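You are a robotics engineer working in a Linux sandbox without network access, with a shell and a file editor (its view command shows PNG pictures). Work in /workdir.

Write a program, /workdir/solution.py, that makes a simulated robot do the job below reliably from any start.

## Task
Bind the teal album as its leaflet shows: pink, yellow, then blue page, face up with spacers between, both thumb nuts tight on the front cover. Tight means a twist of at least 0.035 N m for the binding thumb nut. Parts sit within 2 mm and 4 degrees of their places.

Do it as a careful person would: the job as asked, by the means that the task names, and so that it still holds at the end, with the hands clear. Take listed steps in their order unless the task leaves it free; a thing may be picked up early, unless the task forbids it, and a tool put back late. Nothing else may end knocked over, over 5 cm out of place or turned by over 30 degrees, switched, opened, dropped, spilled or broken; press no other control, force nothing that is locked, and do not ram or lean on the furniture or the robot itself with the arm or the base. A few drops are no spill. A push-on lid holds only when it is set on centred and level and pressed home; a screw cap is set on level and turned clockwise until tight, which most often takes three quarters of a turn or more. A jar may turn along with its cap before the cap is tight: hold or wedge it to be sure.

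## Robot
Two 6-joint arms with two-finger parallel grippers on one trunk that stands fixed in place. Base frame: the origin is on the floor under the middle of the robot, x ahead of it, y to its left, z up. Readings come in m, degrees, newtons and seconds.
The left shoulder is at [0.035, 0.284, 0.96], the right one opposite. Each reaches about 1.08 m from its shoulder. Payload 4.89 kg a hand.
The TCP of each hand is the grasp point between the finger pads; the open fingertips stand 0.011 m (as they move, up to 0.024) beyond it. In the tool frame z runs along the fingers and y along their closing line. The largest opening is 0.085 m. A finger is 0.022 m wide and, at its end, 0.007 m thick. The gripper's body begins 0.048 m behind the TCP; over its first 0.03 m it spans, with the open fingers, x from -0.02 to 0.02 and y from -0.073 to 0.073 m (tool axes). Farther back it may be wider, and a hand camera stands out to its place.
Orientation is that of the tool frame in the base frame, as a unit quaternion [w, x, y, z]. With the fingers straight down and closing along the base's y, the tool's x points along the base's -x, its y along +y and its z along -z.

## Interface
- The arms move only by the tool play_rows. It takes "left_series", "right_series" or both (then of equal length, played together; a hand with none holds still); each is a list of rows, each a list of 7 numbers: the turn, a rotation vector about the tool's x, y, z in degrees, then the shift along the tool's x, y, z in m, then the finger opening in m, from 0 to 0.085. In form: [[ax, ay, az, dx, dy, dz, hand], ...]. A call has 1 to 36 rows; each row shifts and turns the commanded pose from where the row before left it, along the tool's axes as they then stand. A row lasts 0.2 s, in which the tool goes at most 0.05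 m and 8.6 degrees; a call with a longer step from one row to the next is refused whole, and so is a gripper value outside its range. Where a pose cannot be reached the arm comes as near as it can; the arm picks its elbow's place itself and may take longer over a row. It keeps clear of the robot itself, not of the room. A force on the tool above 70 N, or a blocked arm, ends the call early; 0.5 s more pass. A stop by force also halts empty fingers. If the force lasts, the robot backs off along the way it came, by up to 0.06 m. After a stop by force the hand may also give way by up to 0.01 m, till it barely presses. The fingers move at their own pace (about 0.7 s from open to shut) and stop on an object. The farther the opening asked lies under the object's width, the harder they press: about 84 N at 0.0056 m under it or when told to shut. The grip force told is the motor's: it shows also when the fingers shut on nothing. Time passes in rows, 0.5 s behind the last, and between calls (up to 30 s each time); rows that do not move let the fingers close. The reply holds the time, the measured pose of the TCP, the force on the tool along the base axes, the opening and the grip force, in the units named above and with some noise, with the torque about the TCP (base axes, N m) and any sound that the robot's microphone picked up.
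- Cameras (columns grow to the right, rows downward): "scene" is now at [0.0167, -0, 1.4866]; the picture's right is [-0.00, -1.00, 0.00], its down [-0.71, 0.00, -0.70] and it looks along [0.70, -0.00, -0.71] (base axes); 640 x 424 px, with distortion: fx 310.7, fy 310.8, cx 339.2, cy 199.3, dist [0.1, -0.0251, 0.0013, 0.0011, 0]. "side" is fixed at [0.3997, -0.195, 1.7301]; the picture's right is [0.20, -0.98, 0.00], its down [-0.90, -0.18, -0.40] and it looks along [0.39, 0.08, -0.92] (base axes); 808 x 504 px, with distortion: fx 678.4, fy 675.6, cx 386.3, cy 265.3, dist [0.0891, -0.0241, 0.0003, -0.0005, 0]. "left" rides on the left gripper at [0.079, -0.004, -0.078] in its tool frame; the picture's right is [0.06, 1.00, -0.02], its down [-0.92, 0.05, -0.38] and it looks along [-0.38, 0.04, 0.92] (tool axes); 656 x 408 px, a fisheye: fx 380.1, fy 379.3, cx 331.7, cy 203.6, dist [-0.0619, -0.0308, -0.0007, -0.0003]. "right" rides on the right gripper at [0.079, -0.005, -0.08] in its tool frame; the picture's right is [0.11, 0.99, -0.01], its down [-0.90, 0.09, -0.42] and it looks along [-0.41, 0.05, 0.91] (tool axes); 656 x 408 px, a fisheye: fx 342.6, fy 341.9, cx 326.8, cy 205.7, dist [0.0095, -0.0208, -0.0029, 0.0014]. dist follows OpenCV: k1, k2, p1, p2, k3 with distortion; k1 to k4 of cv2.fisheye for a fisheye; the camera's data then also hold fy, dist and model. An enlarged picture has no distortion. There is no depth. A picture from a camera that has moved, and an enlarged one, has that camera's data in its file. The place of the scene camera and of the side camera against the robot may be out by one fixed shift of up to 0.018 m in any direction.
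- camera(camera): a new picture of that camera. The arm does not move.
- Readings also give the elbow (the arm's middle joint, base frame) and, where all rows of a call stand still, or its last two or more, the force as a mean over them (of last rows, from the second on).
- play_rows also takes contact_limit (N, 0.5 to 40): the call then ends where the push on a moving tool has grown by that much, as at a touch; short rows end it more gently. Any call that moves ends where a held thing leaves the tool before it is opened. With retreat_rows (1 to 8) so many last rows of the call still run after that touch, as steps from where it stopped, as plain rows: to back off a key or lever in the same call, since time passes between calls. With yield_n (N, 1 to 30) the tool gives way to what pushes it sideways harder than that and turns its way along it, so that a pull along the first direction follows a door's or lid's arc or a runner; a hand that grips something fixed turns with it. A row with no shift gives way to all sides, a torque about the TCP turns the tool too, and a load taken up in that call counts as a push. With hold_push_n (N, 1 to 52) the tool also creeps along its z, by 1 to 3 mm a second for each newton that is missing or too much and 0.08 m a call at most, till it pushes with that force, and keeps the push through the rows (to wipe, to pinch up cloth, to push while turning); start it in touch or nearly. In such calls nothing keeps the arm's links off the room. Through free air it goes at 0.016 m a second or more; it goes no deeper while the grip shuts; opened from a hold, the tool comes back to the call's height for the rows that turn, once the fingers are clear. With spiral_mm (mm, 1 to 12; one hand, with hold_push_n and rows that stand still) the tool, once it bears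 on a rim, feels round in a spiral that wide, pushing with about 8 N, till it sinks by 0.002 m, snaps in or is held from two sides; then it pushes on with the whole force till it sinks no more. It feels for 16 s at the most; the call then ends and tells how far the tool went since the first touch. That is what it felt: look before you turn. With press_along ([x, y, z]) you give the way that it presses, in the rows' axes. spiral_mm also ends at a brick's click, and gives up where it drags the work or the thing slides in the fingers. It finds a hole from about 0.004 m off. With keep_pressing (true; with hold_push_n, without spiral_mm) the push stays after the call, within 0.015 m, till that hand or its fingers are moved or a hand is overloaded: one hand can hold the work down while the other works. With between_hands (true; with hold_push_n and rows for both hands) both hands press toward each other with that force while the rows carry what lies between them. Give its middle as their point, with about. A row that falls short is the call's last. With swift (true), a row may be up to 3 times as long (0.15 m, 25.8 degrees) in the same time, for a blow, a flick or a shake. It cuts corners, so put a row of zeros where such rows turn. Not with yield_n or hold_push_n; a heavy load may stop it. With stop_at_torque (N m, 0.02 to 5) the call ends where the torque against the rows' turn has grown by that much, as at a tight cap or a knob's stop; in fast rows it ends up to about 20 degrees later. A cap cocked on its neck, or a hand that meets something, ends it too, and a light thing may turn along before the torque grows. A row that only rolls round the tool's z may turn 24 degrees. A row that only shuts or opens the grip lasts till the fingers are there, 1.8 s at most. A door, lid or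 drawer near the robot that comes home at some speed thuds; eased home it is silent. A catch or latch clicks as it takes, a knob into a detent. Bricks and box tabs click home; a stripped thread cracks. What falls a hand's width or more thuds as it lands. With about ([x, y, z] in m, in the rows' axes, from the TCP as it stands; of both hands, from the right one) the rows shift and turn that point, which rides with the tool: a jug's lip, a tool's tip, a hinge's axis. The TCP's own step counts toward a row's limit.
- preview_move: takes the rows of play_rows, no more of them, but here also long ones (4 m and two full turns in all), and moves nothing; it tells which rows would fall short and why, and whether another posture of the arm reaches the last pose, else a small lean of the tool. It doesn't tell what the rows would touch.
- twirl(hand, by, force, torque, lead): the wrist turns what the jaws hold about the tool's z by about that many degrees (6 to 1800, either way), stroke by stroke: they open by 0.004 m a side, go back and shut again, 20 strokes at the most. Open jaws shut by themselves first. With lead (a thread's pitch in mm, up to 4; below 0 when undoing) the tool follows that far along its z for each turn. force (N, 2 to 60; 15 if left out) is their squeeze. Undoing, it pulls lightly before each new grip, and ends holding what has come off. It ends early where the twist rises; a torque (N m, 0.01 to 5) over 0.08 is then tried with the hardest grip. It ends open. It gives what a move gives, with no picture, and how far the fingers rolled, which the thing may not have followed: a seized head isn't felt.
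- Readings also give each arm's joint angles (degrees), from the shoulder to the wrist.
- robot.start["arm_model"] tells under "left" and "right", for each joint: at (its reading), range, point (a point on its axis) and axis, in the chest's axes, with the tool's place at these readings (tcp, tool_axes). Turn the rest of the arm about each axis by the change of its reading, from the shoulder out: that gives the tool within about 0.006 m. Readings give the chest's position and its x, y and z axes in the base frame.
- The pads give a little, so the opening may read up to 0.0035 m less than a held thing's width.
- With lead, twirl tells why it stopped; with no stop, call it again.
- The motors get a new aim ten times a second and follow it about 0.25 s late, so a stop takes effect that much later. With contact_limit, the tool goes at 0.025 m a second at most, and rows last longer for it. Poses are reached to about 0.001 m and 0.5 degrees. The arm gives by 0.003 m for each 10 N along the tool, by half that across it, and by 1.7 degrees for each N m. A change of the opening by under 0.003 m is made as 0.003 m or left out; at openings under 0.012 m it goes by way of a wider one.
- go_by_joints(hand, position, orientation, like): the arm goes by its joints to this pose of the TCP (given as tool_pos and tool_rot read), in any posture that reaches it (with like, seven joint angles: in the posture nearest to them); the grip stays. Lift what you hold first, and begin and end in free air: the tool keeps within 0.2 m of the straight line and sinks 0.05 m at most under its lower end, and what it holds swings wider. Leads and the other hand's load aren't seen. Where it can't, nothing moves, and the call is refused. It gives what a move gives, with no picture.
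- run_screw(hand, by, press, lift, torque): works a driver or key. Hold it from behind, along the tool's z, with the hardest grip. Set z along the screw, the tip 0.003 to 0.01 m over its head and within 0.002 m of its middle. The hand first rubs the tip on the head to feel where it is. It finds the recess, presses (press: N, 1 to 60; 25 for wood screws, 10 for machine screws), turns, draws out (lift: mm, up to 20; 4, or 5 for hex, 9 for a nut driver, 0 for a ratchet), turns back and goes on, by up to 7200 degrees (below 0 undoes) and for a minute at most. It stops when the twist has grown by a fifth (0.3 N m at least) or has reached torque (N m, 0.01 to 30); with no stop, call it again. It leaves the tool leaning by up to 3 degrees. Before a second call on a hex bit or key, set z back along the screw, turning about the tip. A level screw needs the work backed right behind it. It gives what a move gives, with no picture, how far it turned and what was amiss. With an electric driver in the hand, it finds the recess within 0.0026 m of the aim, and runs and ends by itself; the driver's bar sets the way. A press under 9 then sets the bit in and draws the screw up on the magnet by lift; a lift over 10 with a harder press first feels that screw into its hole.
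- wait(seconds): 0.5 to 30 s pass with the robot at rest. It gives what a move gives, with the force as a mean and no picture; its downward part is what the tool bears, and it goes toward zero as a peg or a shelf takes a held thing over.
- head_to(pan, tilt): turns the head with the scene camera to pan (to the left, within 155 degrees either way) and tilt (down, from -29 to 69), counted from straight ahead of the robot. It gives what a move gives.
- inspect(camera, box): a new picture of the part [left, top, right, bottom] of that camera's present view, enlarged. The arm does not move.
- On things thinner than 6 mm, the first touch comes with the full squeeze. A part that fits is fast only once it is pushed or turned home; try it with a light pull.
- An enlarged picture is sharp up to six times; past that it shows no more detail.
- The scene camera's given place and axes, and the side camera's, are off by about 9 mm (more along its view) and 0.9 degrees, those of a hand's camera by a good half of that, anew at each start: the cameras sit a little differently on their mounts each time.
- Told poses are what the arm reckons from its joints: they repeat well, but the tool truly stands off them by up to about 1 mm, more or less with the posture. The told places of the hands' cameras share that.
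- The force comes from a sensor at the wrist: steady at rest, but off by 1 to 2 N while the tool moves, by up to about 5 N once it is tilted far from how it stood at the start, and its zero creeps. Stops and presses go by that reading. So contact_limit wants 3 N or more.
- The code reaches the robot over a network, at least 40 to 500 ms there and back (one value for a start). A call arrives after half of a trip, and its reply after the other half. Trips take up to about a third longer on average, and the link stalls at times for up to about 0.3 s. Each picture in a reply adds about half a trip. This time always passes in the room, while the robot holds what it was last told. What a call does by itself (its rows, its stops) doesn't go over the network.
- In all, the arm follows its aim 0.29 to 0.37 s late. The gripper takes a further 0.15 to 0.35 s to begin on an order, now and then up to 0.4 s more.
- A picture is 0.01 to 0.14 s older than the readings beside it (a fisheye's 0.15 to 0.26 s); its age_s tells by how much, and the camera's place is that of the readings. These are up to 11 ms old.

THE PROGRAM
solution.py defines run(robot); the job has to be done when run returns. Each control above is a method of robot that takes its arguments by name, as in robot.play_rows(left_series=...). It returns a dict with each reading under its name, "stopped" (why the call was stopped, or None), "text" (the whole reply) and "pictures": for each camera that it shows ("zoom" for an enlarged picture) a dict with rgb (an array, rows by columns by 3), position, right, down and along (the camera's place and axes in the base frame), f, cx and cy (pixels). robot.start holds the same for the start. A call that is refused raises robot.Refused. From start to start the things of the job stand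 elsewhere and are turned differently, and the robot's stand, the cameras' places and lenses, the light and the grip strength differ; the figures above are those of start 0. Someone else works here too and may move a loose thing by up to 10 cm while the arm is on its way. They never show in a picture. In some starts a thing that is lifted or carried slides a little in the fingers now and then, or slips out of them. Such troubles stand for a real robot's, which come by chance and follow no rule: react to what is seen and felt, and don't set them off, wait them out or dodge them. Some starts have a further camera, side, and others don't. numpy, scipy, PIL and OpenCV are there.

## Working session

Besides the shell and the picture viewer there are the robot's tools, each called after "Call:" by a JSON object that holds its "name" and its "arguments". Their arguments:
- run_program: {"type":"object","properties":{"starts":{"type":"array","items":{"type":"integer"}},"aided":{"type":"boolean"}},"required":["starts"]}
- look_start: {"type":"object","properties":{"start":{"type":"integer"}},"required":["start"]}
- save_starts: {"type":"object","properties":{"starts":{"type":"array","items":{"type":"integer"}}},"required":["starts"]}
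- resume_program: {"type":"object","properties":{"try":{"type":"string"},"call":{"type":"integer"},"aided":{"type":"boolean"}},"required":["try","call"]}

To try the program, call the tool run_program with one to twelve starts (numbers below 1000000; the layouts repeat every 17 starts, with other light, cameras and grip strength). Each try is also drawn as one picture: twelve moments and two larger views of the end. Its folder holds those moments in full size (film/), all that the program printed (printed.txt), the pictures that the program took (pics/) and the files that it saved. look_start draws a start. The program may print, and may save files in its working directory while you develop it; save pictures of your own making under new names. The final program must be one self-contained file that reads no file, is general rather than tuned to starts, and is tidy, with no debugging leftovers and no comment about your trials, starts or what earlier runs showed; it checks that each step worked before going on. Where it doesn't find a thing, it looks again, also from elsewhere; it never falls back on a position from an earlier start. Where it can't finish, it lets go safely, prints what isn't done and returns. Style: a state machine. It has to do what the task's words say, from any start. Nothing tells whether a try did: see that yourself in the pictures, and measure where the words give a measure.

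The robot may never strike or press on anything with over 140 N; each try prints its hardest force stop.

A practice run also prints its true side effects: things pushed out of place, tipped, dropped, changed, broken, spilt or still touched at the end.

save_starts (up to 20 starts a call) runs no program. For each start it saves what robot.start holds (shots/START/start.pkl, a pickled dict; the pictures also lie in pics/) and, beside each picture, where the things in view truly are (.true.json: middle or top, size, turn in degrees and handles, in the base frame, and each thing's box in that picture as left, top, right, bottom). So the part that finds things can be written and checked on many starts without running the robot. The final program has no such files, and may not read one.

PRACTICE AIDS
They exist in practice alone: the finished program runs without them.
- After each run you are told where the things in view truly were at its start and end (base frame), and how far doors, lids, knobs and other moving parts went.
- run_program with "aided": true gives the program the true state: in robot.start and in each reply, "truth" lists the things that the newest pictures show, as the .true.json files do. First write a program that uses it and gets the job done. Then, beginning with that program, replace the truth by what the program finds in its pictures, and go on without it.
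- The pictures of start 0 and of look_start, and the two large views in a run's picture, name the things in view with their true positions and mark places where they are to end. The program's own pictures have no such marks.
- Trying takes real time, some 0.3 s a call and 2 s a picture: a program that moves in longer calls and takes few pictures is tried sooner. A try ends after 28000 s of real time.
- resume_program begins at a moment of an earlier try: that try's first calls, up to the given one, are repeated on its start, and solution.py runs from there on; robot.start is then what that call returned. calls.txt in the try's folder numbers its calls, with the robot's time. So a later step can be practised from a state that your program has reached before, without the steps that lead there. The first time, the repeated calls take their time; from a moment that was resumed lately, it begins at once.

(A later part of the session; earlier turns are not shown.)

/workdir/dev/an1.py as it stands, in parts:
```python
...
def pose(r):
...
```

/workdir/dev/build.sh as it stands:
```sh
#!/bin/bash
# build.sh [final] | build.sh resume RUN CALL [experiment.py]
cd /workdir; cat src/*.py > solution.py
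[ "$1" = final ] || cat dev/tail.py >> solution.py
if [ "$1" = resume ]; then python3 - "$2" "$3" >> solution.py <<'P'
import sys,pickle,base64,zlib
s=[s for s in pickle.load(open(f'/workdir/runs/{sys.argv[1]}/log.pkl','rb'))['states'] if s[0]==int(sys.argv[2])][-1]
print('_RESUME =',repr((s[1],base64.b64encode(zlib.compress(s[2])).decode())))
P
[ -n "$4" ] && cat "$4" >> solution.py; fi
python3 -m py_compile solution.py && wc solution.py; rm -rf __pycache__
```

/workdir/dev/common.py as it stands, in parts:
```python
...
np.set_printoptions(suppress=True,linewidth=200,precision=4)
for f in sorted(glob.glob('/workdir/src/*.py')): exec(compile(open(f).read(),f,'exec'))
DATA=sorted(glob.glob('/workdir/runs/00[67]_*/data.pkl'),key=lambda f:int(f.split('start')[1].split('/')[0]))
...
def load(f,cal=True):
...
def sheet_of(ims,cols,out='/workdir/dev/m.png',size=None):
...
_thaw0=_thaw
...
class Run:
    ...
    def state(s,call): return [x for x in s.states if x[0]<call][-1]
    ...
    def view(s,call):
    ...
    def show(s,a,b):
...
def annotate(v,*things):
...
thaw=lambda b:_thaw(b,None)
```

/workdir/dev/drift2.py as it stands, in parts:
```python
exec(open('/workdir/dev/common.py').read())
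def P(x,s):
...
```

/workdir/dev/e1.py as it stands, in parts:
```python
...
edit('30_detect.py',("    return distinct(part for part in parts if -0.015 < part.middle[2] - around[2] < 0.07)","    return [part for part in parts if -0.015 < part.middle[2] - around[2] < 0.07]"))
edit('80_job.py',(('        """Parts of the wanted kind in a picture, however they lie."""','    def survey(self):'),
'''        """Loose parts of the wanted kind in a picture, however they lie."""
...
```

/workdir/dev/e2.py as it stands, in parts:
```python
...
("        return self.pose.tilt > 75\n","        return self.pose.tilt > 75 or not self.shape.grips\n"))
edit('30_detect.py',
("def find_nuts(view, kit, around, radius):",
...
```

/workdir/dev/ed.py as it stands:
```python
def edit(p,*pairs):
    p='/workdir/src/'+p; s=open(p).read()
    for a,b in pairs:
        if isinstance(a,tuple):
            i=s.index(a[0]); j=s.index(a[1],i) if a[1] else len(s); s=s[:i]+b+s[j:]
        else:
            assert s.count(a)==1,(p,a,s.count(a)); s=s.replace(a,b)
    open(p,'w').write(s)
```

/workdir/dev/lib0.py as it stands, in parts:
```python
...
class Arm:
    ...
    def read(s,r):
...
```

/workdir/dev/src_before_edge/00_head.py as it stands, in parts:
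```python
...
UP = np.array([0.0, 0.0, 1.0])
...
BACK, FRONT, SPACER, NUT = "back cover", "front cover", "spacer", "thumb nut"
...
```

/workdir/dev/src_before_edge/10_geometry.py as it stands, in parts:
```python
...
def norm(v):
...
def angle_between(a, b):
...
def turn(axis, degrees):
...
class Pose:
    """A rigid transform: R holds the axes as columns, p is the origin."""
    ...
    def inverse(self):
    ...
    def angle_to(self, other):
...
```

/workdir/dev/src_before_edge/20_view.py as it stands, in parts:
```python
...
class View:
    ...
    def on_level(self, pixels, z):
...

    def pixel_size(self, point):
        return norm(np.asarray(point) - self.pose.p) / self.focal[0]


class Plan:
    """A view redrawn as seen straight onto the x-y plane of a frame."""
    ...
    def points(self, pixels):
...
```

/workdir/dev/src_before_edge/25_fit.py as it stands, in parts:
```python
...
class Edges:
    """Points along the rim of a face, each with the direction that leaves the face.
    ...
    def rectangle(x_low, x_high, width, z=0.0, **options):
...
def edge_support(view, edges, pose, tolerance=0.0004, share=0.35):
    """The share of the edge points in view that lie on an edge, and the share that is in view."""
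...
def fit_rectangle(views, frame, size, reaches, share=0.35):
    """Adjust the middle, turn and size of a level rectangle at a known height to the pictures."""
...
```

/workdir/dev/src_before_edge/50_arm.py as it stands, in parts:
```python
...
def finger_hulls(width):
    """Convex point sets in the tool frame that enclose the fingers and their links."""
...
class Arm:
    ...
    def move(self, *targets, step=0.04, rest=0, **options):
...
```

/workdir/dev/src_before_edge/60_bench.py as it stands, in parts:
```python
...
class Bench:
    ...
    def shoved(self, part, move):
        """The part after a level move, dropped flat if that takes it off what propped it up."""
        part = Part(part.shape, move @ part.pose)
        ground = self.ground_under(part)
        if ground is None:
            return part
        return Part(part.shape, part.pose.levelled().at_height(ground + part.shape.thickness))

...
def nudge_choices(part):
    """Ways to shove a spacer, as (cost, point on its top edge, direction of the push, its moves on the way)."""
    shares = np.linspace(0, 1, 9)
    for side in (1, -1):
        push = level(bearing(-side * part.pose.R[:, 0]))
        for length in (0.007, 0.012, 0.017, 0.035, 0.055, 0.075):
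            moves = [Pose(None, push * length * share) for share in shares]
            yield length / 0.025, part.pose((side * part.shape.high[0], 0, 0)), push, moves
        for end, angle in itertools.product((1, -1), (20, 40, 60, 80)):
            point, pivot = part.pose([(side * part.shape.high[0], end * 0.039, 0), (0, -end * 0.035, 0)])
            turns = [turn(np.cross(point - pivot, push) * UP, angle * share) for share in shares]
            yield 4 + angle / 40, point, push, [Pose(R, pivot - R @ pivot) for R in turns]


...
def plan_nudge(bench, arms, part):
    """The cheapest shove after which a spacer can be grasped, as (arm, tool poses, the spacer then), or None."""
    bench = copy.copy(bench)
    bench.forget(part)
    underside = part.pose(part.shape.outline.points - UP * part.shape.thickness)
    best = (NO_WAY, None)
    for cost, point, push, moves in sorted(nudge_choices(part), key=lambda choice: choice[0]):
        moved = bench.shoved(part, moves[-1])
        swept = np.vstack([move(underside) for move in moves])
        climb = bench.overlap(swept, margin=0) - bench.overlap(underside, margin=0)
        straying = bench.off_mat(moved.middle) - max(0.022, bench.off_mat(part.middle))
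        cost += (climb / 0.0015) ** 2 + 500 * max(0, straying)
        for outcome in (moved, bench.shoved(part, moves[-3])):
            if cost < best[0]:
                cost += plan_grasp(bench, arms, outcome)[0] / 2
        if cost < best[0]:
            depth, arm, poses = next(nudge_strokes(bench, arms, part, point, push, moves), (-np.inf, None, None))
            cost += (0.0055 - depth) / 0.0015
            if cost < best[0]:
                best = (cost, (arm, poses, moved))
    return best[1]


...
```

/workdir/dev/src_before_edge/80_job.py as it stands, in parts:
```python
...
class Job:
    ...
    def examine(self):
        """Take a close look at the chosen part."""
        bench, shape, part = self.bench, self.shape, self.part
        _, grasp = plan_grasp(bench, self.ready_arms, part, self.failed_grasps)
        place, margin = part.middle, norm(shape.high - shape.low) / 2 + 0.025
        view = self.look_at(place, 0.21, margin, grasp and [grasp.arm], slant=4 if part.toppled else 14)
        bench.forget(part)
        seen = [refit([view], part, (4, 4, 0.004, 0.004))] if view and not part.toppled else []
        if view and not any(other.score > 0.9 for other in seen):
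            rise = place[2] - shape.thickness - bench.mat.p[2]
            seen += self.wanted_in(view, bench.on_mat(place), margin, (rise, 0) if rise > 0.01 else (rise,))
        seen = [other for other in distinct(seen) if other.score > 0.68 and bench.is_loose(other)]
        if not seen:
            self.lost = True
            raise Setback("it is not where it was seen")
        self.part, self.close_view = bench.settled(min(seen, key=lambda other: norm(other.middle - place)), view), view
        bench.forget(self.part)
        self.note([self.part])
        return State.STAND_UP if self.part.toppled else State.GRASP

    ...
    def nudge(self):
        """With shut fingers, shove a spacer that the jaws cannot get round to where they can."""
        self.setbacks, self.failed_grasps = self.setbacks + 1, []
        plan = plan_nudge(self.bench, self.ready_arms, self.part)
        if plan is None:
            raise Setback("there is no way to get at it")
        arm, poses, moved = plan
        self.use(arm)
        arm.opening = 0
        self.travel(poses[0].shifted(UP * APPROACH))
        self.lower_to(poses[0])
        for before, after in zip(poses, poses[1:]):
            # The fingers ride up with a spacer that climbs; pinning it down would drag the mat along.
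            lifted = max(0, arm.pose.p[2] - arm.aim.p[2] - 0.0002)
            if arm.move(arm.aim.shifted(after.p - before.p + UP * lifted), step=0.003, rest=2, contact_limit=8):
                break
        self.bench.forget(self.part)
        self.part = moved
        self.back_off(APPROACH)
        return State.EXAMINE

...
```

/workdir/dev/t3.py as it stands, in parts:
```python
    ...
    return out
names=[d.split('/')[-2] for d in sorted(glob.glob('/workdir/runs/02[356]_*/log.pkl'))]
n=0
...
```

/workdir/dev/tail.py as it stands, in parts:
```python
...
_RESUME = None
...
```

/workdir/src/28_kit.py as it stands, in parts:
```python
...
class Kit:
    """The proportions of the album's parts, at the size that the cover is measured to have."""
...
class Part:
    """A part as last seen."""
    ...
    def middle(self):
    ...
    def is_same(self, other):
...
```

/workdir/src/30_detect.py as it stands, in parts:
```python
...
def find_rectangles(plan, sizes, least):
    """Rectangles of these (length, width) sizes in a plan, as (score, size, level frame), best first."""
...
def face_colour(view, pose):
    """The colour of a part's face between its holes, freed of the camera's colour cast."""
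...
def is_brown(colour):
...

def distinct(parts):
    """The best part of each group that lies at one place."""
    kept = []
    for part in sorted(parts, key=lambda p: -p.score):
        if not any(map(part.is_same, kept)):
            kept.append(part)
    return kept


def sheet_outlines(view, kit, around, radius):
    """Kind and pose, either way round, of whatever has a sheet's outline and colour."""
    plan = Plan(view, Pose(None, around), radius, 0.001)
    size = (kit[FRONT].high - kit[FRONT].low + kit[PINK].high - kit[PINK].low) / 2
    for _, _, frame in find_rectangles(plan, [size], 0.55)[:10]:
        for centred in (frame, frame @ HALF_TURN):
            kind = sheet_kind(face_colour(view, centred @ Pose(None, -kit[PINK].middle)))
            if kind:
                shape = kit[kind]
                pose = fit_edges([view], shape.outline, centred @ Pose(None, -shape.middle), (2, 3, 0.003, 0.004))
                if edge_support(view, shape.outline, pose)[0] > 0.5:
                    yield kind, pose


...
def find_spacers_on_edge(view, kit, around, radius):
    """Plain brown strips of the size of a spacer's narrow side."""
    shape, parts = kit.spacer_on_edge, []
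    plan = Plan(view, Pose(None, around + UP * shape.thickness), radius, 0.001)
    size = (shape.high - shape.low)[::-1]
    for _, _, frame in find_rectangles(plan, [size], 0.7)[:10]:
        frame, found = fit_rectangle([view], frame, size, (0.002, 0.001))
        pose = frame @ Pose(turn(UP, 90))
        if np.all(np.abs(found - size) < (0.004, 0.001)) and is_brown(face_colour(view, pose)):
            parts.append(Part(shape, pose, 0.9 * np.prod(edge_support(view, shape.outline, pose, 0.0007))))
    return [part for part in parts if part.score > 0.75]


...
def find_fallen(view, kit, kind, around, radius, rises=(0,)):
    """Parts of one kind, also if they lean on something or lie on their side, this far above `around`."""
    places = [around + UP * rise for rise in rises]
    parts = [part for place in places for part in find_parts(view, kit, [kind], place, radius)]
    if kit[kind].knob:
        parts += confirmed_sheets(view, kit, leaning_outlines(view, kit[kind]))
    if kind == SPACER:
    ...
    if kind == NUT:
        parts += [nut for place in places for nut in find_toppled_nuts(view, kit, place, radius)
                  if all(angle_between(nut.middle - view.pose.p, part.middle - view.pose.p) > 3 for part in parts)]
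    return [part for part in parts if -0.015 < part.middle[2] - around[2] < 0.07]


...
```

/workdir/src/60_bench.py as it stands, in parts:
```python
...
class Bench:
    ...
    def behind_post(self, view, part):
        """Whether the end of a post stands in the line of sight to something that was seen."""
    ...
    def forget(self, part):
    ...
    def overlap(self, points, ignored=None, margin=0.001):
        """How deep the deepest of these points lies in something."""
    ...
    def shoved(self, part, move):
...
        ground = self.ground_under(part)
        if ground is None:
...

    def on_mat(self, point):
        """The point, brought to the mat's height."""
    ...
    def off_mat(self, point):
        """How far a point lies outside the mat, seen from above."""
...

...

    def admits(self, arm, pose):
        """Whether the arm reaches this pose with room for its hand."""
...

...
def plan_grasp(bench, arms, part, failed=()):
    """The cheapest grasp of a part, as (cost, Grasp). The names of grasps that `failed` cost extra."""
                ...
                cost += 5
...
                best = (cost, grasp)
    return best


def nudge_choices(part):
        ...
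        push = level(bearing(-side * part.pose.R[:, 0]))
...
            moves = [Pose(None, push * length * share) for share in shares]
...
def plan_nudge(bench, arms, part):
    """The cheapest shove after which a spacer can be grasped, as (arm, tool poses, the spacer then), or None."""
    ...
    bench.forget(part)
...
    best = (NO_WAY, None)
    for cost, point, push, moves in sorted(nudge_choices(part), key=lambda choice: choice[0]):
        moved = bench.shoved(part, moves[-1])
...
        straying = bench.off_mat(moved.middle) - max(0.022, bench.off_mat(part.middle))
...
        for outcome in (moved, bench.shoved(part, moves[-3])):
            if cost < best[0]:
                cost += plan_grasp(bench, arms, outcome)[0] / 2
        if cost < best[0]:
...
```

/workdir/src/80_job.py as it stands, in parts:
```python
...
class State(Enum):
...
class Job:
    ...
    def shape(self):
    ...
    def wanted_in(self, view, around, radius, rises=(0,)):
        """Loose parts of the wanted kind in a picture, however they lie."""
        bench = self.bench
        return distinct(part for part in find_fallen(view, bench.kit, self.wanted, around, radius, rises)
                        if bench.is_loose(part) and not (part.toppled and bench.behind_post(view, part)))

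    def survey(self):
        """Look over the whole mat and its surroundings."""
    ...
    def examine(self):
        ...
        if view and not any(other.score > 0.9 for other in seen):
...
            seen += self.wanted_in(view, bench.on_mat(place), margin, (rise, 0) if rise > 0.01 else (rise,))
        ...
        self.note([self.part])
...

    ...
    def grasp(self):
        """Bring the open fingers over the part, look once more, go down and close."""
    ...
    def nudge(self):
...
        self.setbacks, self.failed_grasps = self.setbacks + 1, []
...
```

```bash
cd /workdir/dev && cat > e3.py <<'E'
from ed import edit
edit('60_bench.py',
('''        """The part after a level move, dropped flat if that takes it off what propped it up."""
        part = Part(part.shape, move @ part.pose)
''','''        """The part after a level move, lying flat if that tips it over or takes it off what propped it up."""
        part = Part(self.kit[part.kind], move @ part.pose)
'''),
("    def admits(self, arm, pose):",
'''    def fouls_post(self, pose, opening):
        """Whether the end of a post would meet the fingers or their links."""
        tips = np.column_stack([(pose.inverse() @ self.album)(self.kit.tips), np.ones(2)])
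        return any((tips @ ConvexHull(hull).equations.T).max(1).min() < 0.001 for hull in finger_hulls(opening))

    def admits(self, arm, pose):'''),
("            if cost < best[0]:\n                best = (cost, grasp)",
 "            if cost < best[0] and not bench.fouls_post(raised, grasp.opening):\n                best = (cost, grasp)"),
("        for length in (0.007, 0.012, 0.017, 0.035, 0.055, 0.075):",
 "        for length in (0.015,) if part.toppled else (0.007, 0.012, 0.017, 0.035, 0.055, 0.075):"),
("    underside = part.pose(part.shape.outline.points - UP * part.shape.thickness)\n",
 "    rim = part.shape.outline\n    underside = part.pose(rim.points - 0.002 * rim.normals - UP * part.shape.thickness)\n"),
("        climb = bench.overlap(swept, margin=0) - bench.overlap(underside, margin=0)\n",
 "        climb = bench.overlap(swept, margin=0) - min(bench.overlap(underside, margin=0), 0.003)\n"),
("        swept = np.vstack([move(underside) for move in moves])\n","        swept = np.vstack([move(underside) for move in moves[1:]])\n"),
("        cost += (climb / 0.0015) ** 2 + 500 * max(0, straying)","        cost += (max(0, climb) / 0.0015) ** 2 + 500 * max(0, straying)"))
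edit('80_job.py',
("        return State.STAND_UP if self.part.toppled else State.GRASP","        return State.STAND_UP if self.part.toppled and shape.kind == NUT else State.GRASP"),
("            rise = place[2] - shape.thickness - bench.mat.p[2]","            rise = place[2] - part.shape.thickness - bench.mat.p[2]"),
('"""With shut fingers, shove a spacer that the jaws cannot get round to where they can."""','"""With shut fingers, shove a spacer to where the jaws can get round it, or tip it off its edge."""'))
E
grep -q fouls_post ../src/60_bench.py || python3 e3.py
cat > t4.py <<'E'
# plans on logged states; run for the old and the new source, then compare
import sys,glob
src=sys.argv[1]
code=open('common.py').read().replace("/workdir/src/*.py",src+"/*.py"); exec(code)
out={}
for d in sorted(glob.glob('/workdir/runs/02[356]_*/log.pkl')):
    r=Run(d.split('/')[-2])
    for c,st,b in r.states:
        if st not in('GRASP','NUDGE'): continue
        j=_thaw0(b,None)
        if st=='GRASP':
            cost,g=plan_grasp(j.bench,[j.arm],j.part,j.failed_grasps); out[r.name,c,st]=(j.wanted,round(float(cost),1),g and g.name)
        else:
            p=plan_nudge(j.bench,j.ready_arms,j.part); out[r.name,c,st]=p and (p[0].side,((p[1][-1].p-p[1][0].p)*1e3).round().tolist()[:2],round(p[2].pose.angle_to(j.part.pose)))
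            if p and hasattr(Bench,'fouls_post') and any(j.bench.fouls_post(q,0) for q in p[1]): print('nudge fouls',r.name,c)
pickle.dump(out,open(sys.argv[2],'wb'))
E
(python3 t4.py /workdir/dev/src_before_edge old.pkl & python3 t4.py /workdir/src new.pkl; wait)
python3 - <<'E'
import pickle
a,b=(pickle.load(open(f,'rb')) for f in('old.pkl','new.pkl'))
print(len(a),sum(k[2]=='NUDGE' for k in a))
for k in a:
    if a[k]!=b[k]: print(k,a[k],'->',b[k])
E
```

```text
501 17
('023_start17', 228, 'NUDGE') ('right', [-6.0, 3.0], 0) -> None
('026_start1', 296, 'GRASP') ('spacer', 2.2, ('left', 90, 0)) -> ('spacer', 2.7, ('left', 90, 0.012))
('026_start13', 148, 'GRASP') ('spacer', 8.9, ('right', 90, 0.012)) -> ('spacer', 12.3, ('right', 90, -0.036))
('026_start13', 159, 'GRASP') ('spacer', 5.4, ('left', 270, 0.012)) -> ('spacer', 36.2, ('left', 90, -0.036))
('026_start13', 169, 'GRASP') ('spacer', 7.1, ('left', 270, 0)) -> ('spacer', 11.9, ('left', 270, 0.012))
('026_start13', 179, 'GRASP') ('spacer', 8.4, ('left', 270, 0.012)) -> ('spacer', 11.9, ('left', 270, 0.012))
('026_start13', 179, 'NUDGE') ('right', [-30.0, 69.0], 0) -> ('right', [14.0, -32.0], 0)
('026_start13', 196, 'GRASP') ('spacer', 1.5, ('right', 90, 0)) -> ('spacer', 2.0, ('right', 90, 0))
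('026_start15', 214, 'GRASP') ('spacer', 3.0, ('right', 270, -0.012)) -> ('spacer', 5.0, ('right', 90, -0.012))
('026_start15', 302, 'NUDGE') ('right', [26.0, -2.0], 20) -> ('right', [52.0, 5.0], 40)
('026_start19', 195, 'GRASP') ('spacer', 3.1, ('left', 270, -0.012)) -> ('spacer', 4.5, ('left', 90, -0.012))
('026_start19', 284, 'GRASP') ('spacer', 5.9, ('left', 270, 0.012)) -> ('spacer', 10.2, ('left', 90, -0.036))
```

```bash
cd /workdir/dev && cat > t5.py <<'E'
from common import *
ims=[]
for d in sorted(glob.glob('/workdir/runs/02[356]_*/log.pkl')):
    r=Run(d.split('/')[-2])
    for c,st,bb in r.states:
        if st!='NUDGE': continue
        j=thaw(bb); b=copy.copy(j.bench); p=j.part; b.forget(p); rim=p.shape.outline
        o=[b.overlap(p.pose(rim.points-s*rim.normals-UP*p.shape.thickness),margin=0)*1e3 for s in(0,.002)]
        print(r.name,c,np.round(o,1),'z',round((p.middle[2]-b.mat.p[2])*1e3,1),'tilt',round(p.pose.tilt),'off',round(b.off_mat(p.middle)*1e3,1))
        if (r.name,c) in (('023_start17',228),('026_start13',179),('026_start15',302)):
            M=b.mat(Edges.rectangle(-b.mat_size[0]/2,b.mat_size[0]/2,b.mat_size[1],spacing=0.004).points)
            ims.append(annotate(r.view(max(x for x in r.files if x<=c)),p,M))
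sheet_of(ims,3,size=480)
E
python3 t5.py
```

```text
023_start17 228 [34.8 34.4] z 9.2 tilt 0 off 0.0
023_start22 160 [-0.4 -0.4] z 2.1 tilt 0 off 16.4
023_start22 226 [ 0.  -0.2] z 5.6 tilt 9 off 15.8
023_start24 158 [-0.3 -0.3] z 2.0 tilt 0 off 17.6
023_start32 216 [ 0.2 -0.4] z 5.0 tilt 27 off 7.6
025_start37 211 [1.4 1.4] z 6.4 tilt 0 off 0.0
025_start39 102 [-0.5 -0.5] z 2.2 tilt 0 off 16.4
025_start39 229 [-1.6 -1.8] z 7.1 tilt 9 off 14.6
025_start39 246 [3.5 3. ] z 2.2 tilt 23 off 29.5
025_start41 169 [-0.5 -0.5] z 2.2 tilt 0 off 17.5
025_start49 218 [0.7 0. ] z 4.5 tilt 27 off 8.4
026_start12 101 [27.7 24.6] z 7.9 tilt 0 off 0.0
026_start13 179 [1. 1.] z 19.5 tilt 0 off 0.0
026_start15 269 [-0.  -0.7] z 5.1 tilt 27 off 7.6
026_start15 302 [28.1 25.1] z 7.5 tilt 0 off 0.0
026_start3 315 [1.1 1.1] z 6.6 tilt 0 off 0.0
026_start7 228 [1.6 1.6] z 0.0 tilt 0 off 17.2
```

View /workdir/dev/m.png

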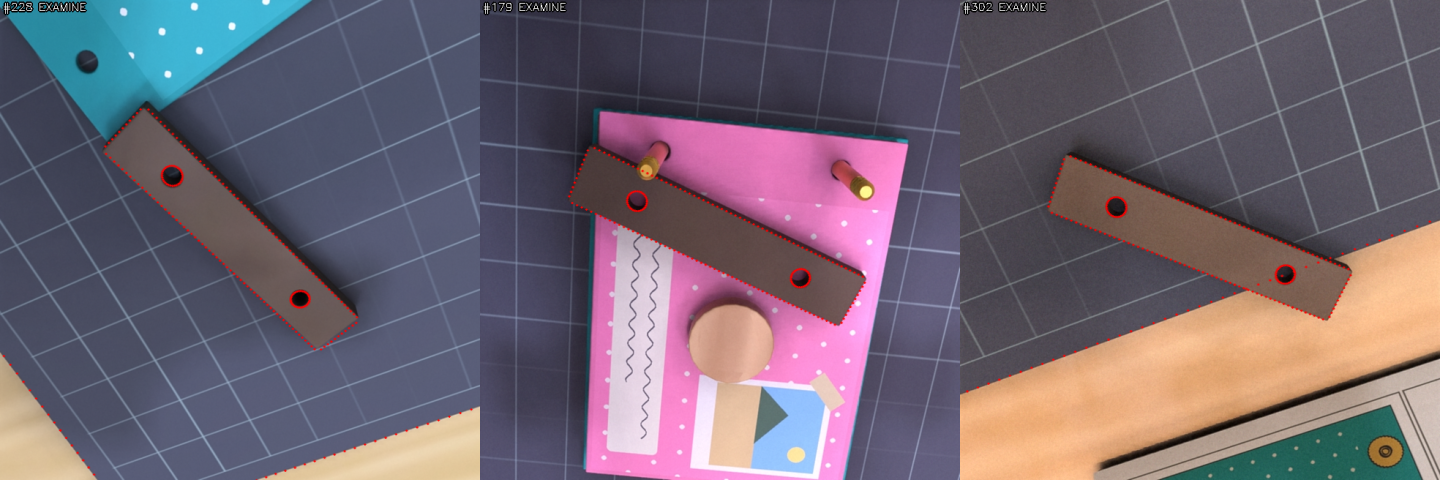

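```bash
cd /workdir/dev && cat > t6.py <<'E'
from common import *
for name,c in (('023_start17',228),('026_start12',101),('026_start15',302),('026_start13',179)):
    r=Run(name); j=thaw([s for s in r.states if s[0]==c and s[1]=='NUDGE'][0][2]); b=j.bench
    print(name,[s[1] for s in r.states if c-12<s[0]<=c])
    for p in b.parts:
        if norm(p.middle-j.part.middle)<0.13: print('  ',p.kind,((p.middle-b.on_mat(j.part.middle))*1e3).round(1),'score',round(p.score,2),'tilt',round(p.pose.tilt))
E
python3 t6.py; grep -A8 '^#179 .*NUDGE' ../runs/026_start13/notes.txt | cut -c1-140; python3 -c "
from common import *
Run('026_start13').show(180,195)" | cut -c1-220
```

```text
023_start17 ['ALIGN', 'RECOVER', 'CHOOSE', 'SEARCH', 'EXAMINE', 'GRASP', 'NUDGE']
   spacer [0.  0.  9.2] score 1.0 tilt 0
   front cover [-94.4 -39.8   2.9] score 1.0 tilt 0
   spacer [-10.4  -3.7  31.5] score 0.89 tilt 15
026_start12 ['ALIGN', 'RECOVER', 'CHOOSE', 'SEARCH', 'EXAMINE', 'GRASP', 'NUDGE']
   spacer [0.  0.  7.9] score 1.0 tilt 0
   blue page [ 15.5 -83.6   2. ] score 1.0 tilt 0
   spacer [ -3.6 -14.2  31.7] score 0.94 tilt 14
026_start15 ['ALIGN', 'RECOVER', 'CHOOSE', 'SEARCH', 'EXAMINE', 'GRASP', 'NUDGE']
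   spacer [0.  0.  7.5] score 1.0 tilt 0
   spacer [-15.    5.7  31.9] score 0.89 tilt 14
026_start13 ['GRASP', 'RECOVER', 'CHOOSE', 'EXAMINE', 'GRASP', 'NUDGE']
   thumb nut [-97.7 -68.7  10.6] score 1.0 tilt 0
   thumb nut [ -37.9 -121.3   10.6] score 1.0 tilt 0
   spacer [ 0.   0.  19.5] score 0.89 tilt 0
#179 t423 cpu50 NUDGE spacer left w85.3 F[-0.37  0.2  -0.22]
#194 t468 cpu52 EXAMINE spacer right w0.0 F[-0.3  0.1  0. ]
#196 t470 cpu54 GRASP spacer right w84.7 F[-0.11 -0.02  0.05]
#204 t486 cpu54 ALIGN spacer right w17.7 F[-0.3  0.3 -0.1] hold [ 0.1 -0.1 17.3] tilt 0.2
#210 t494 cpu56 RELOCATE spacer right w17.7 F[-0.12  0.18  0.26] hold [ 0.8 -0.  16.3] tilt 0.3
#213 t498 cpu57 ALIGN spacer right w17.7 F[-0.45  0.13 -0.8 ] hold [ 0.8 -0.  16.3] tilt 0.3
#215 t504 cpu58 THREAD spacer right w17.7 F[-0.01 -0.27  0.08] hold [ 0.8  0.  16.4] tilt 0.2 album [621.4  -8.4 748. ] -53.4
#227 t535 cpu58 VERIFY spacer right w26.9 F[-0.9 -0.1 -0.3]
#229 t538 cpu59 CHOOSE yellow page right w85.3 F[-0.52  0.59 -0.24]
180 play_rows 26 {} t 436.6 [0.4569, 0.7239, 1.1838] F [-0.3, -0.1, -0.3] T [0.06, -0.06, 0.01] w 0.0853 0.1 
181 play_rows 29 {} t 443.3 [0.667, -0.0998, 0.8121] F [-0.4, -0.2, 0.7] T [0.03, -0.09, -0.01] w 0.0 64.0 
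182 play_rows 2 {} t 444.5 [0.6685, -0.1, 0.8054] F [-0.6, -0.7, 0.5] T [0.09, -0.11, -0.03] w 0.0 63.5 
183 play_rows 2 {} t 445.7 [0.6683, -0.1001, 0.8015] F [0.2, -0.5, 0.4] T [0.06, 0.0, -0.03] w 0.0 64.1 
184 play_rows 4 {} t 447.3 [0.6682, -0.0999, 0.7982] F [-0.1, -0.6, 0.2] T [0.06, -0.02, -0.03] w 0.0 63.6 
185 play_rows 11 {'contact_limit': 4} t 450.3 [0.6684, -0.0993, 0.7848] F [-0.5, -0.4, 0.4] T [0.06, -0.1, -0.02] w 0.0 63.9 
186 play_rows 6 {'contact_limit': 8} t 452.3 [0.6648, -0.0913, 0.7852] F [-0.1, -0.8, 0.5] T [0.08, -0.07, -0.04] w 0.0 64.1 
187 play_rows 6 {'contact_limit': 8} t 454.4 [0.6615, -0.0825, 0.7854] F [1.1, -2.9, 2.5] T [0.1, -0.04, -0.06] w 0.0 63.9 
188 play_rows 6 {'contact_limit': 8} t 456.4 [0.6573, -0.0743, 0.7852] F [0.9, -2.5, 2.7] T [0.01, -0.04, -0.01] w 0.0 64.0 
189 play_rows 6 {'contact_limit': 8} t 458.4 [0.6532, -0.0653, 0.7856] F [0.6, -1.5, 1.0] T [0.07, -0.02, -0.05] w 0.0 64.5 
190 play_rows 6 {'contact_limit': 8} t 460.4 [0.6501, -0.0574, 0.7852] F [1.0, -2.7, 2.3] T [0.02, 0.01, -0.03] w 0.0 63.8 
191 play_rows 6 {'contact_limit': 8} t 462.4 [0.6459, -0.0481, 0.7851] F [-0.1, -0.1, 0.9] T [0.0, -0.07, 0.0] w 0.0 63.6 
192 play_rows 6 {'contact_limit': 8} t 464.4 [0.6421, -0.04, 0.7853] F [0.4, -1.1, 0.6] T [0.07, -0.05, -0.05] w 0.0 64.0 
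193 play_rows 6 {'contact_limit': 8} t 466.4 [0.6383, -0.0306, 0.7852] F [-0.2, -1.3, 0.8] T [0.07, -0.06, -0.04] w 0.0 64.3 
194 play_rows 3 {} t 467.9 [0.6382, -0.0309, 0.813] F [-0.3, 0.1, 0.0] T [-0.03, -0.04, -0.03] w 0.0 63.7 
195 play_rows 9 {} t 470.5 [0.6524, -0.0031, 0.8835] F [-0.2, -0.1, -0.1] T [-0.01, -0.03, -0.02] w 0.0847 0.1 
```

```bash
cd /workdir/dev && cat > e4.py <<'E'
from ed import edit
edit('20_view.py',("    def pixel_size(self, point):",
'''    def apart(self, a, b):
        """The angle between the lines of sight to two points."""
        return angle_between(a - self.pose.p, b - self.pose.p)

    def pixel_size(self, point):'''))
edit('30_detect.py',
(("def distinct(parts):","def sheet_outlines"),
'''def distinct(parts, view=None):
    """The best part of each group that lies at one place or, given a view, on one line of sight."""
    kept = []
    for part in sorted(parts, key=lambda p: -p.score):
        if not any(part.is_same(other) or (view and view.apart(part.middle, other.middle) < 2) for other in kept):
            kept.append(part)
    return kept


'''),
("if all(angle_between(nut.middle - view.pose.p, part.middle - view.pose.p) > 3 for part in parts)]","if all(view.apart(nut.middle, part.middle) > 3 for part in parts)]"))
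edit('80_job.py',(("        return distinct(part for part in find_fallen","    def survey(self):"),
'''        found = filter(bench.is_loose, find_fallen(view, bench.kit, self.wanted, around, radius, rises))
        return distinct([part for part in found if not (part.toppled and bench.behind_post(view, part))], view)

'''))
edit('60_bench.py',
("    rim = part.shape.outline\n    underside = part.pose(rim.points - 0.002 * rim.normals - UP * part.shape.thickness)\n",
 "    rim = part.shape.outline.points - UP * part.shape.thickness\n    underside = part.pose(np.vstack([rim * (share, 1, 1) for share in (0.8, 0.3)]))\n"),
("- min(bench.overlap(underside, margin=0), 0.003)\n","- bench.overlap(underside, margin=0)\n"),
("for move in moves[1:]])","for move in moves])"),
("(max(0, climb) / 0.0015)","(climb / 0.0015)"))
E
grep -q 'def apart' ../src/20_view.py || python3 e4.py
cat > t7.py <<'E'
from common import *
for name,c in (('023_start17',226),('026_start12',99),('026_start15',300),('026_start7',260),('026_start1',366),('026_start14',482)):
    r=Run(name); c=max(x for x in r.files if x<=c and r.state(x)[1]=='SEARCH'); v=r.view(c); j=v.job; b=j.bench
    spot=v.on_level(v.size/2,b.mat.p[2])
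    print(name,c,[((p.middle*1e3-UP*b.mat.p[2]*1e3).round().tolist(),round(float(p.score),2),bool(p.toppled)) for p in j.wanted_in(v,spot,0.19,(0,.015,.03,.043))])
E
(python3 t4.py /workdir/src new.pkl & python3 t7.py; wait)
python3 - <<'E'
import pickle
a,b=(pickle.load(open(f,'rb')) for f in('old.pkl','new.pkl'))
for k in a:
    if a[k]!=b[k] and (k[2]=='NUDGE' or not k[0].startswith('026')): print(k,a[k],'->',b[k])
E
cd /workdir; dev/build.sh resume 026_start7 257
```

```text
023_start17 226 [([950.0, -198.0, 6.0], 1.0, False)]
026_start12 99 [([633.0, -206.0, 6.0], 1.0, False)]
026_start15 300 [([813.0, -117.0, 6.0], 0.98, False)]
026_start7 260 [([672.0, 140.0, 17.0], 0.9, True)]
026_start1 366 [([647.0, -3.0, 10.0], 1.0, False), ([691.0, 136.0, 53.0], 1.0, False)]
026_start14 482 [([658.0, -104.0, 54.0], 1.0, False)]
('026_start13', 179, 'NUDGE') ('right', [-30.0, 69.0], 0) -> ('right', [14.0, -32.0], 0)
  2261  13068 155904 solution.py
```

Call:
{"name": "resume_program", "arguments": {"try": "026_start7", "call": 257}}

```text
start 7: the program ran to its end; ended at 602 s after 3 calls; force stops 0; side effects: al spacer2 was dropped, not set down; picture: runs/027_start7/film.png
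truly, at the start (base frame, m): spacer strip middle [0.428, 0.237, 0.742], turned -29.0 degrees; pink album page middle [0.894, 0.006, 0.745], turned -36.0 degrees; spacer strip middle [0.545, 0.394, 0.738], turned -116.0 degrees; yellow album page middle [0.537, 0.137, 0.745], turned -39.0 degrees; spacer strip middle [0.771, -0.157, 0.738], turned 50.0 degrees; blue album page middle [0.614, 0.232, 0.745], turned -42.0 degrees; spacer strip middle [1.016, -0.103, 0.741], turned -55.0 degrees; album front cover middle [0.818, -0.103, 0.745], turned -42.0 degrees; binding thumb nut middle [0.614, 0.018, 0.745], turned -16.0 degrees; binding thumb nut middle [0.703, -0.065, 0.745], turned -74.0 degrees; album parts board middle [0.716, 0.072, 0.737], turned -39.0 degrees; album back cover middle [0.732, 0.089, 0.765], turned -39.0 degrees
truly, at the end (base frame, m): spacer strip middle [0.69, 0.121, 0.747], turned 142.0 degrees; pink album page middle [0.731, 0.088, 0.755], turned -38.0 degrees; spacer strip middle [0.69, 0.12, 0.756], turned -38.0 degrees; yellow album page middle [0.73, 0.089, 0.764], turned -39.0 degrees; spacer strip middle [0.673, 0.14, 0.748], turned 64.0 degrees; blue album page middle [0.614, 0.232, 0.745], turned -42.0 degrees; spacer strip middle [1.016, -0.103, 0.741], turned -55.0 degrees; album front cover middle [0.818, -0.103, 0.745], turned -42.0 degrees; binding thumb nut middle [0.614, 0.018, 0.745], turned -16.0 degrees; binding thumb nut middle [0.703, -0.065, 0.745], turned -74.0 degrees; album back cover middle [0.732, 0.087, 0.765], turned -38.0 degrees; album parts board middle [0.716, 0.072, 0.737], turned -39.0 degrees; album leaflet middle [0.928, 0.231, 0.867], turned -38.0 degrees
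File "solution.py", line 1593, in step
    return getattr(self, state.name.lower())()
           ~~~~~~~~~~~~~~~~~~~~~~~~~~~~~~~~~^^
  File "solution.py", line 1782, in search
    self.note(self.wanted_in(view, spot, 0.19, rises))
              ~~~~~~~~~~~~~~^^^^^^^^^^^^^^^^^^^^^^^^^
  File "solution.py", line 1754, in wanted_in
    found = filter(bench.is_loose, find_fallen(view, bench.kit, self.wanted, around, radius, rises))
                                   ~~~~~~~~~~~^^^^^^^^^^^^^^^^^^^^^^^^^^^^^^^^^^^^^^^^^^^^^^^^^^^^^
  File "solution.py", line 789, in find_fallen
    parts += find_spacers_on_edge(view, kit, around, radius)
             ~~~~~~~~~~~~~~~~~~~~^^^^^^^^^^^^^^^^^^^^^^^^^^^
  File "solution.py", line 642, in find_spacers_on_edge
    shape, parts = kit.spacer_on_edge, []
                   ^^^^^^^^^^^^^^^^^^
AttributeError: 'Kit' object has no attribute 'spacer_on_edge'
```

```bash
cd /workdir && cat > dev/x_kit.py <<'E'
def _EXPERIMENT(job):
    job.bench.kit.spacer_on_edge = Kit(job.bench.kit.mm*132).spacer_on_edge
    return State[_RESUME[0]]
E
dev/build.sh resume 026_start7 257 dev/x_kit.py
```

```text
  2264  13075 156031 solution.py
```

Call:
{"name": "resume_program", "arguments": {"try": "026_start7", "call": 257}}

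```text
start 7: the program ran to its end; ended at 965 s after 57 calls; force stops 0; side effects: al spacer2 was dropped, not set down; picture: runs/028_start7/film.png
truly, at the start (base frame, m): spacer strip middle [0.428, 0.237, 0.742], turned -29.0 degrees; pink album page middle [0.894, 0.006, 0.745], turned -36.0 degrees; spacer strip middle [0.545, 0.394, 0.738], turned -116.0 degrees; yellow album page middle [0.537, 0.137, 0.745], turned -39.0 degrees; spacer strip middle [0.771, -0.157, 0.738], turned 50.0 degrees; blue album page middle [0.614, 0.232, 0.745], turned -42.0 degrees; spacer strip middle [1.016, -0.103, 0.741], turned -55.0 degrees; album front cover middle [0.818, -0.103, 0.745], turned -42.0 degrees; binding thumb nut middle [0.614, 0.018, 0.745], turned -16.0 degrees; binding thumb nut middle [0.703, -0.065, 0.745], turned -74.0 degrees; album parts board middle [0.716, 0.072, 0.737], turned -39.0 degrees; album back cover middle [0.732, 0.089, 0.765], turned -39.0 degrees
truly, at the end (base frame, m): spacer strip middle [0.69, 0.121, 0.747], turned 142.0 degrees; pink album page middle [0.731, 0.088, 0.755], turned -38.0 degrees; spacer strip middle [0.69, 0.12, 0.756], turned -38.0 degrees; yellow album page middle [0.73, 0.089, 0.764], turned -39.0 degrees; spacer strip middle [0.673, 0.14, 0.748], turned 64.0 degrees; blue album page middle [0.614, 0.232, 0.745], turned -42.0 degrees; spacer strip middle [1.016, -0.103, 0.741], turned -55.0 degrees; album front cover middle [0.818, -0.103, 0.745], turned -42.0 degrees; binding thumb nut middle [0.614, 0.018, 0.745], turned -16.0 degrees; binding thumb nut middle [0.703, -0.065, 0.745], turned -74.0 degrees; yellow t-shirt middle [0.289, 0.864, 0.736], its own corners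 (two of the hem, then the upper outer ends) [[0.278, 0.61, 0.736], [0.043, 0.799, 0.737], [0.173, 1.088, 0.737], [0.532, 0.799, 0.737]], the middle of its top edge [0.402, 1.005, 0.736], 100% lying open
EXAMINE, spacer: it is not where it was seen
EXAMINE, spacer: it is not where it was seen
EXAMINE, spacer: it is not where it was seen
EXAMINE, spacer: it is not where it was seen
EXAMINE, spacer: it is not where it was seen
EXAMINE, spacer: it is not where it was seen
EXAMINE, spacer: it is not where it was seen
EXAMINE, spacer: it is not where it was seen
EXAMINE, spacer: it is not where it was seen
EXAMINE, spacer: it is not where it was seen
EXAMINE, spacer: it is not where it was seen
Not done: spacer, blue page, spacer, front cover, thumb nut, thumb nut
```

```bash
cd /workdir/dev && head -24 ../runs/028_start7/notes.txt | cut -c1-110; cat > t8.py <<'E'
from common import *
r=Run('028_start7'); ims=[]
for c in sorted(r.files)[:8]:
    v=r.view(c); j=v.job; b=j.bench; kit=b.kit
    if v.state!='EXAMINE': continue
    p=j.part; rise=p.middle[2]-p.shape.thickness-b.mat.p[2]
    print(c,p.middle,p.toppled,round(p.score,2),rise)
    shape=kit.spacer_on_edge; size=(shape.high-shape.low)[::-1]
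    plan=Plan(v,Pose(None,b.on_mat(p.middle)+UP*(rise+shape.thickness)),0.072,0.001)
    for sc,_,fr in find_rectangles(plan,[size],0.4)[:3]:
        fr,found=fit_rectangle([v],fr,size,(0.002,0.001)); pose=fr@Pose(turn(UP,90))
        print('   ',round(sc,2),fr.p,(found-size)*1e3,face_colour(v,pose),is_brown(face_colour(v,pose)),edge_support(v,shape.outline,pose,0.0007))
    ims.append(annotate(v,p))
sheet_of(ims[:3],3,size=480)
E
python3 t8.py
```

```text
#0 t589 cpu0 SEARCH spacer right w25.9 F[0.1  0.18 0.13]
#3 t602 cpu23 EXAMINE spacer left w84.8 F[-0.33  0.11 -0.76]
   > EXAMINE, spacer: it is not where it was seen
#5 t627 cpu25 RECOVER spacer left w84.8 F[-0.67  0.19 -0.42]
#6 t631 cpu25 CHOOSE spacer left w84.8 F[-0.68  0.39 -0.29]
#6 t631 cpu25 SEARCH spacer left w84.8 F[-0.68  0.39 -0.29]
#8 t633 cpu48 EXAMINE spacer left w84.8 F[-0.49  0.26 -0.61]
   > EXAMINE, spacer: it is not where it was seen
#10 t658 cpu50 RECOVER spacer left w84.8 F[-0.35  0.07 -0.51]
#11 t662 cpu50 CHOOSE spacer left w84.8 F[-0.69 -0.02 -0.17]
#11 t662 cpu50 SEARCH spacer left w84.8 F[-0.69 -0.02 -0.17]
#13 t664 cpu72 EXAMINE spacer left w84.8 F[-0.26  0.21 -0.35]
   > EXAMINE, spacer: it is not where it was seen
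#15 t689 cpu75 RECOVER spacer left w84.8 F[-0.72  0.11 -0.62]
#16 t693 cpu75 CHOOSE spacer left w84.8 F[-0.87  0.21 -0.45]
#16 t693 cpu75 SEARCH spacer left w84.8 F[-0.87  0.21 -0.45]
#18 t696 cpu92 EXAMINE spacer left w84.8 F[-0.37  0.15 -0.45]
   > EXAMINE, spacer: it is not where it was seen
#20 t715 cpu93 RECOVER spacer left w84.8 F[-0.71  0.24 -0.81]
#21 t718 cpu93 CHOOSE spacer left w84.8 F[-0.59  0.36 -0.92]
#21 t718 cpu93 SEARCH spacer left w84.8 F[-0.59  0.36 -0.92]
#23 t720 cpu115 EXAMINE spacer left w84.8 F[-0.49  0.16 -0.54]
   > EXAMINE, spacer: it is not where it was seen
#25 t745 cpu118 RECOVER spacer left w84.8 F[-0.92  0.25 -0.84]
5 [0.6722 0.1401 0.7571] True 0.9 0.0
    0.69 [0.6722 0.1398 0.7571] [-0.1965 -0.0583] [84.8316 68.8234 55.0573] True (np.float64(1.0), np.float64(1.0))
    0.67 [0.6857 0.1235 0.7571] [2.1455 0.1523] [187.1545 167.8203  39.0232] True (np.float64(0.5106382978723404), np.float64(1.0))
    0.59 [0.6209 0.2148 0.7571] [ 1.8019 -1.8216] [162.6978 195.7947 215.6137] False (np.float64(0.0), np.float64(0.43617021276595747))
10 [0.672  0.1398 0.7571] True 0.9 0.0
    0.67 [0.6723 0.1399 0.7571] [-0.1012 -0.0488] [84.5117 69.2929 55.997 ] True (np.float64(1.0), np.float64(1.0))
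    0.67 [0.6856 0.124  0.7571] [ 2.2631 -0.6375] [188.6139 168.9999  42.8222] True (np.float64(0.5212765957446809), np.float64(1.0))
    0.59 [0.6211 0.2149 0.7571] [ 1.631  -1.8131] [164.92   198.3502 218.7959] False (np.float64(0.024390243902439025), np.float64(0.43617021276595747))
15 [0.672  0.1398 0.7571] True 0.9 0.0
    0.69 [0.6724 0.1398 0.7571] [-0.1253 -0.0531] [82.8623 67.5298 54.4468] True (np.float64(1.0), np.float64(1.0))
    0.67 [0.6859 0.1236 0.7571] [ 2.2224 -0.0261] [183.4179 165.4552  38.828 ] True (np.float64(0.5212765957446809), np.float64(1.0))
    0.57 [0.6775 0.1276 0.7571] [-1.4468 -2.1584] [22.4994 27.7382 27.1918] False (np.float64(0.32978723404255317), np.float64(1.0))
20 [0.6718 0.1399 0.7571] True 0.9 0.0
    0.69 [0.6723 0.1398 0.7571] [-0.1586 -0.0573] [87.9424 71.81   58.5711] True (np.float64(1.0), np.float64(1.0))
    0.67 [0.6857 0.1237 0.7571] [ 2.2052 -0.1148] [193.2702 172.9323  40.9715] False (np.float64(0.5212765957446809), np.float64(1.0))
    0.58 [0.6768 0.127  0.7571] [-1.3383 -2.1706] [25.0324 29.3474 30.1219] False (np.float64(0.3404255319148936), np.float64(1.0))
```

View /workdir/dev/m.png

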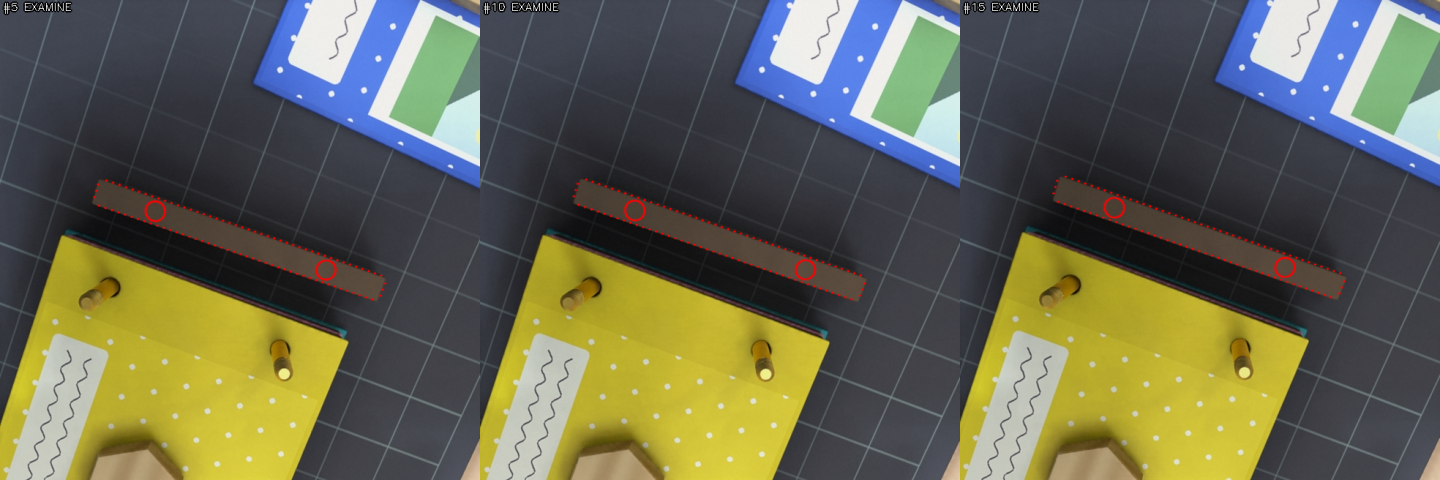

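```bash
cd /workdir/dev && sed -i 's/find_rectangles(plan, \[size\], 0.7)\[:10\]/find_rectangles(plan, [size], 0.55)[:25]/' ../src/30_detect.py && grep -n '\[size\], 0.55)\[:25\]' ../src/30_detect.py && python3 t3.py | cut -c1-170; cd /workdir; dev/build.sh resume 026_start7 257 dev/x_kit.py
```

```text
219:    for _, _, frame in find_rectangles(plan, [size], 0.55)[:25]:
026_start21 92 SEARCH [([0.88, 0.108, 0.754], np.float64(0.84), 35)]
026_start7 260 SEARCH [([0.672, 0.14, 0.757], np.float64(0.9), 20)]
026_start7 262 SEARCH []
026_start7 264 EXAMINE [([0.672, 0.14, 0.757], np.float64(0.9), 15)]
026_start7 267 SEARCH [([0.672, 0.14, 0.757], np.float64(0.9), 15)]
026_start7 269 SEARCH [([0.672, 0.14, 0.757], np.float64(0.9), 7)]
026_start7 271 SEARCH []
026_start7 273 EXAMINE []
026_start7 276 SEARCH [([0.672, 0.14, 0.757], np.float64(0.9), 15)]
026_start7 278 SEARCH [([0.672, 0.14, 0.757], np.float64(0.9), 6)]
026_start7 280 SEARCH [([0.666, 0.144, 0.757], np.float64(0.82), 26)]
026_start7 282 EXAMINE []
026_start7 285 SEARCH [([0.672, 0.14, 0.757], np.float64(0.9), 15)]
026_start7 287 SEARCH [([0.672, 0.14, 0.757], np.float64(0.9), 16)]
026_start7 289 SEARCH [([0.672, 0.14, 0.757], np.float64(0.9), 34)]
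026_start7 291 EXAMINE [([0.672, 0.14, 0.757], np.float64(0.9), 15)]
026_start9 68 SEARCH [([0.697, 0.26, 0.754], np.float64(0.8), 41)]
026_start9 515 SEARCH [([0.705, 0.256, 0.754], np.float64(0.84), 34)]
364 views
  2264  13075 156032 solution.py
```

Call:
{"name": "resume_program", "arguments": {"try": "026_start7", "call": 257}}

```text
start 7: the program ran to its end; ended at 1459 s after 385 calls; force stops 0; side effects: none; picture: runs/029_start7/film.png
truly, at the start (base frame, m): spacer strip middle [0.428, 0.237, 0.742], turned -29.0 degrees; pink album page middle [0.894, 0.006, 0.745], turned -36.0 degrees; spacer strip middle [0.545, 0.394, 0.738], turned -116.0 degrees; yellow album page middle [0.537, 0.137, 0.745], turned -39.0 degrees; spacer strip middle [0.771, -0.157, 0.738], turned 50.0 degrees; blue album page middle [0.614, 0.232, 0.745], turned -42.0 degrees; spacer strip middle [1.016, -0.103, 0.741], turned -55.0 degrees; album front cover middle [0.818, -0.103, 0.745], turned -42.0 degrees; binding thumb nut middle [0.614, 0.018, 0.745], turned -16.0 degrees; binding thumb nut middle [0.703, -0.065, 0.745], turned -74.0 degrees; album parts board middle [0.716, 0.072, 0.737], turned -39.0 degrees; album back cover middle [0.732, 0.089, 0.765], turned -39.0 degrees
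truly, at the end (base frame, m): spacer strip middle [0.69, 0.117, 0.747], turned 148.0 degrees; pink album page middle [0.732, 0.09, 0.755], turned -32.0 degrees; spacer strip middle [0.689, 0.117, 0.756], turned -31.0 degrees; yellow album page middle [0.733, 0.09, 0.764], turned -31.0 degrees; spacer strip middle [0.689, 0.117, 0.766], turned -32.0 degrees; blue album page middle [0.733, 0.09, 0.774], turned -32.0 degrees; spacer strip middle [0.689, 0.117, 0.775], turned -31.0 degrees; album front cover middle [0.735, 0.088, 0.784], turned -32.0 degrees; binding thumb nut middle [0.703, 0.14, 0.788], turned -82.0 degrees; binding thumb nut middle [0.703, -0.065, 0.745], turned -74.0 degrees
GRASP, spacer: a finger landed on something
Thumb nut 1 took a twist of 0.15 N m.
Not done: thumb nut, thumb nut
```

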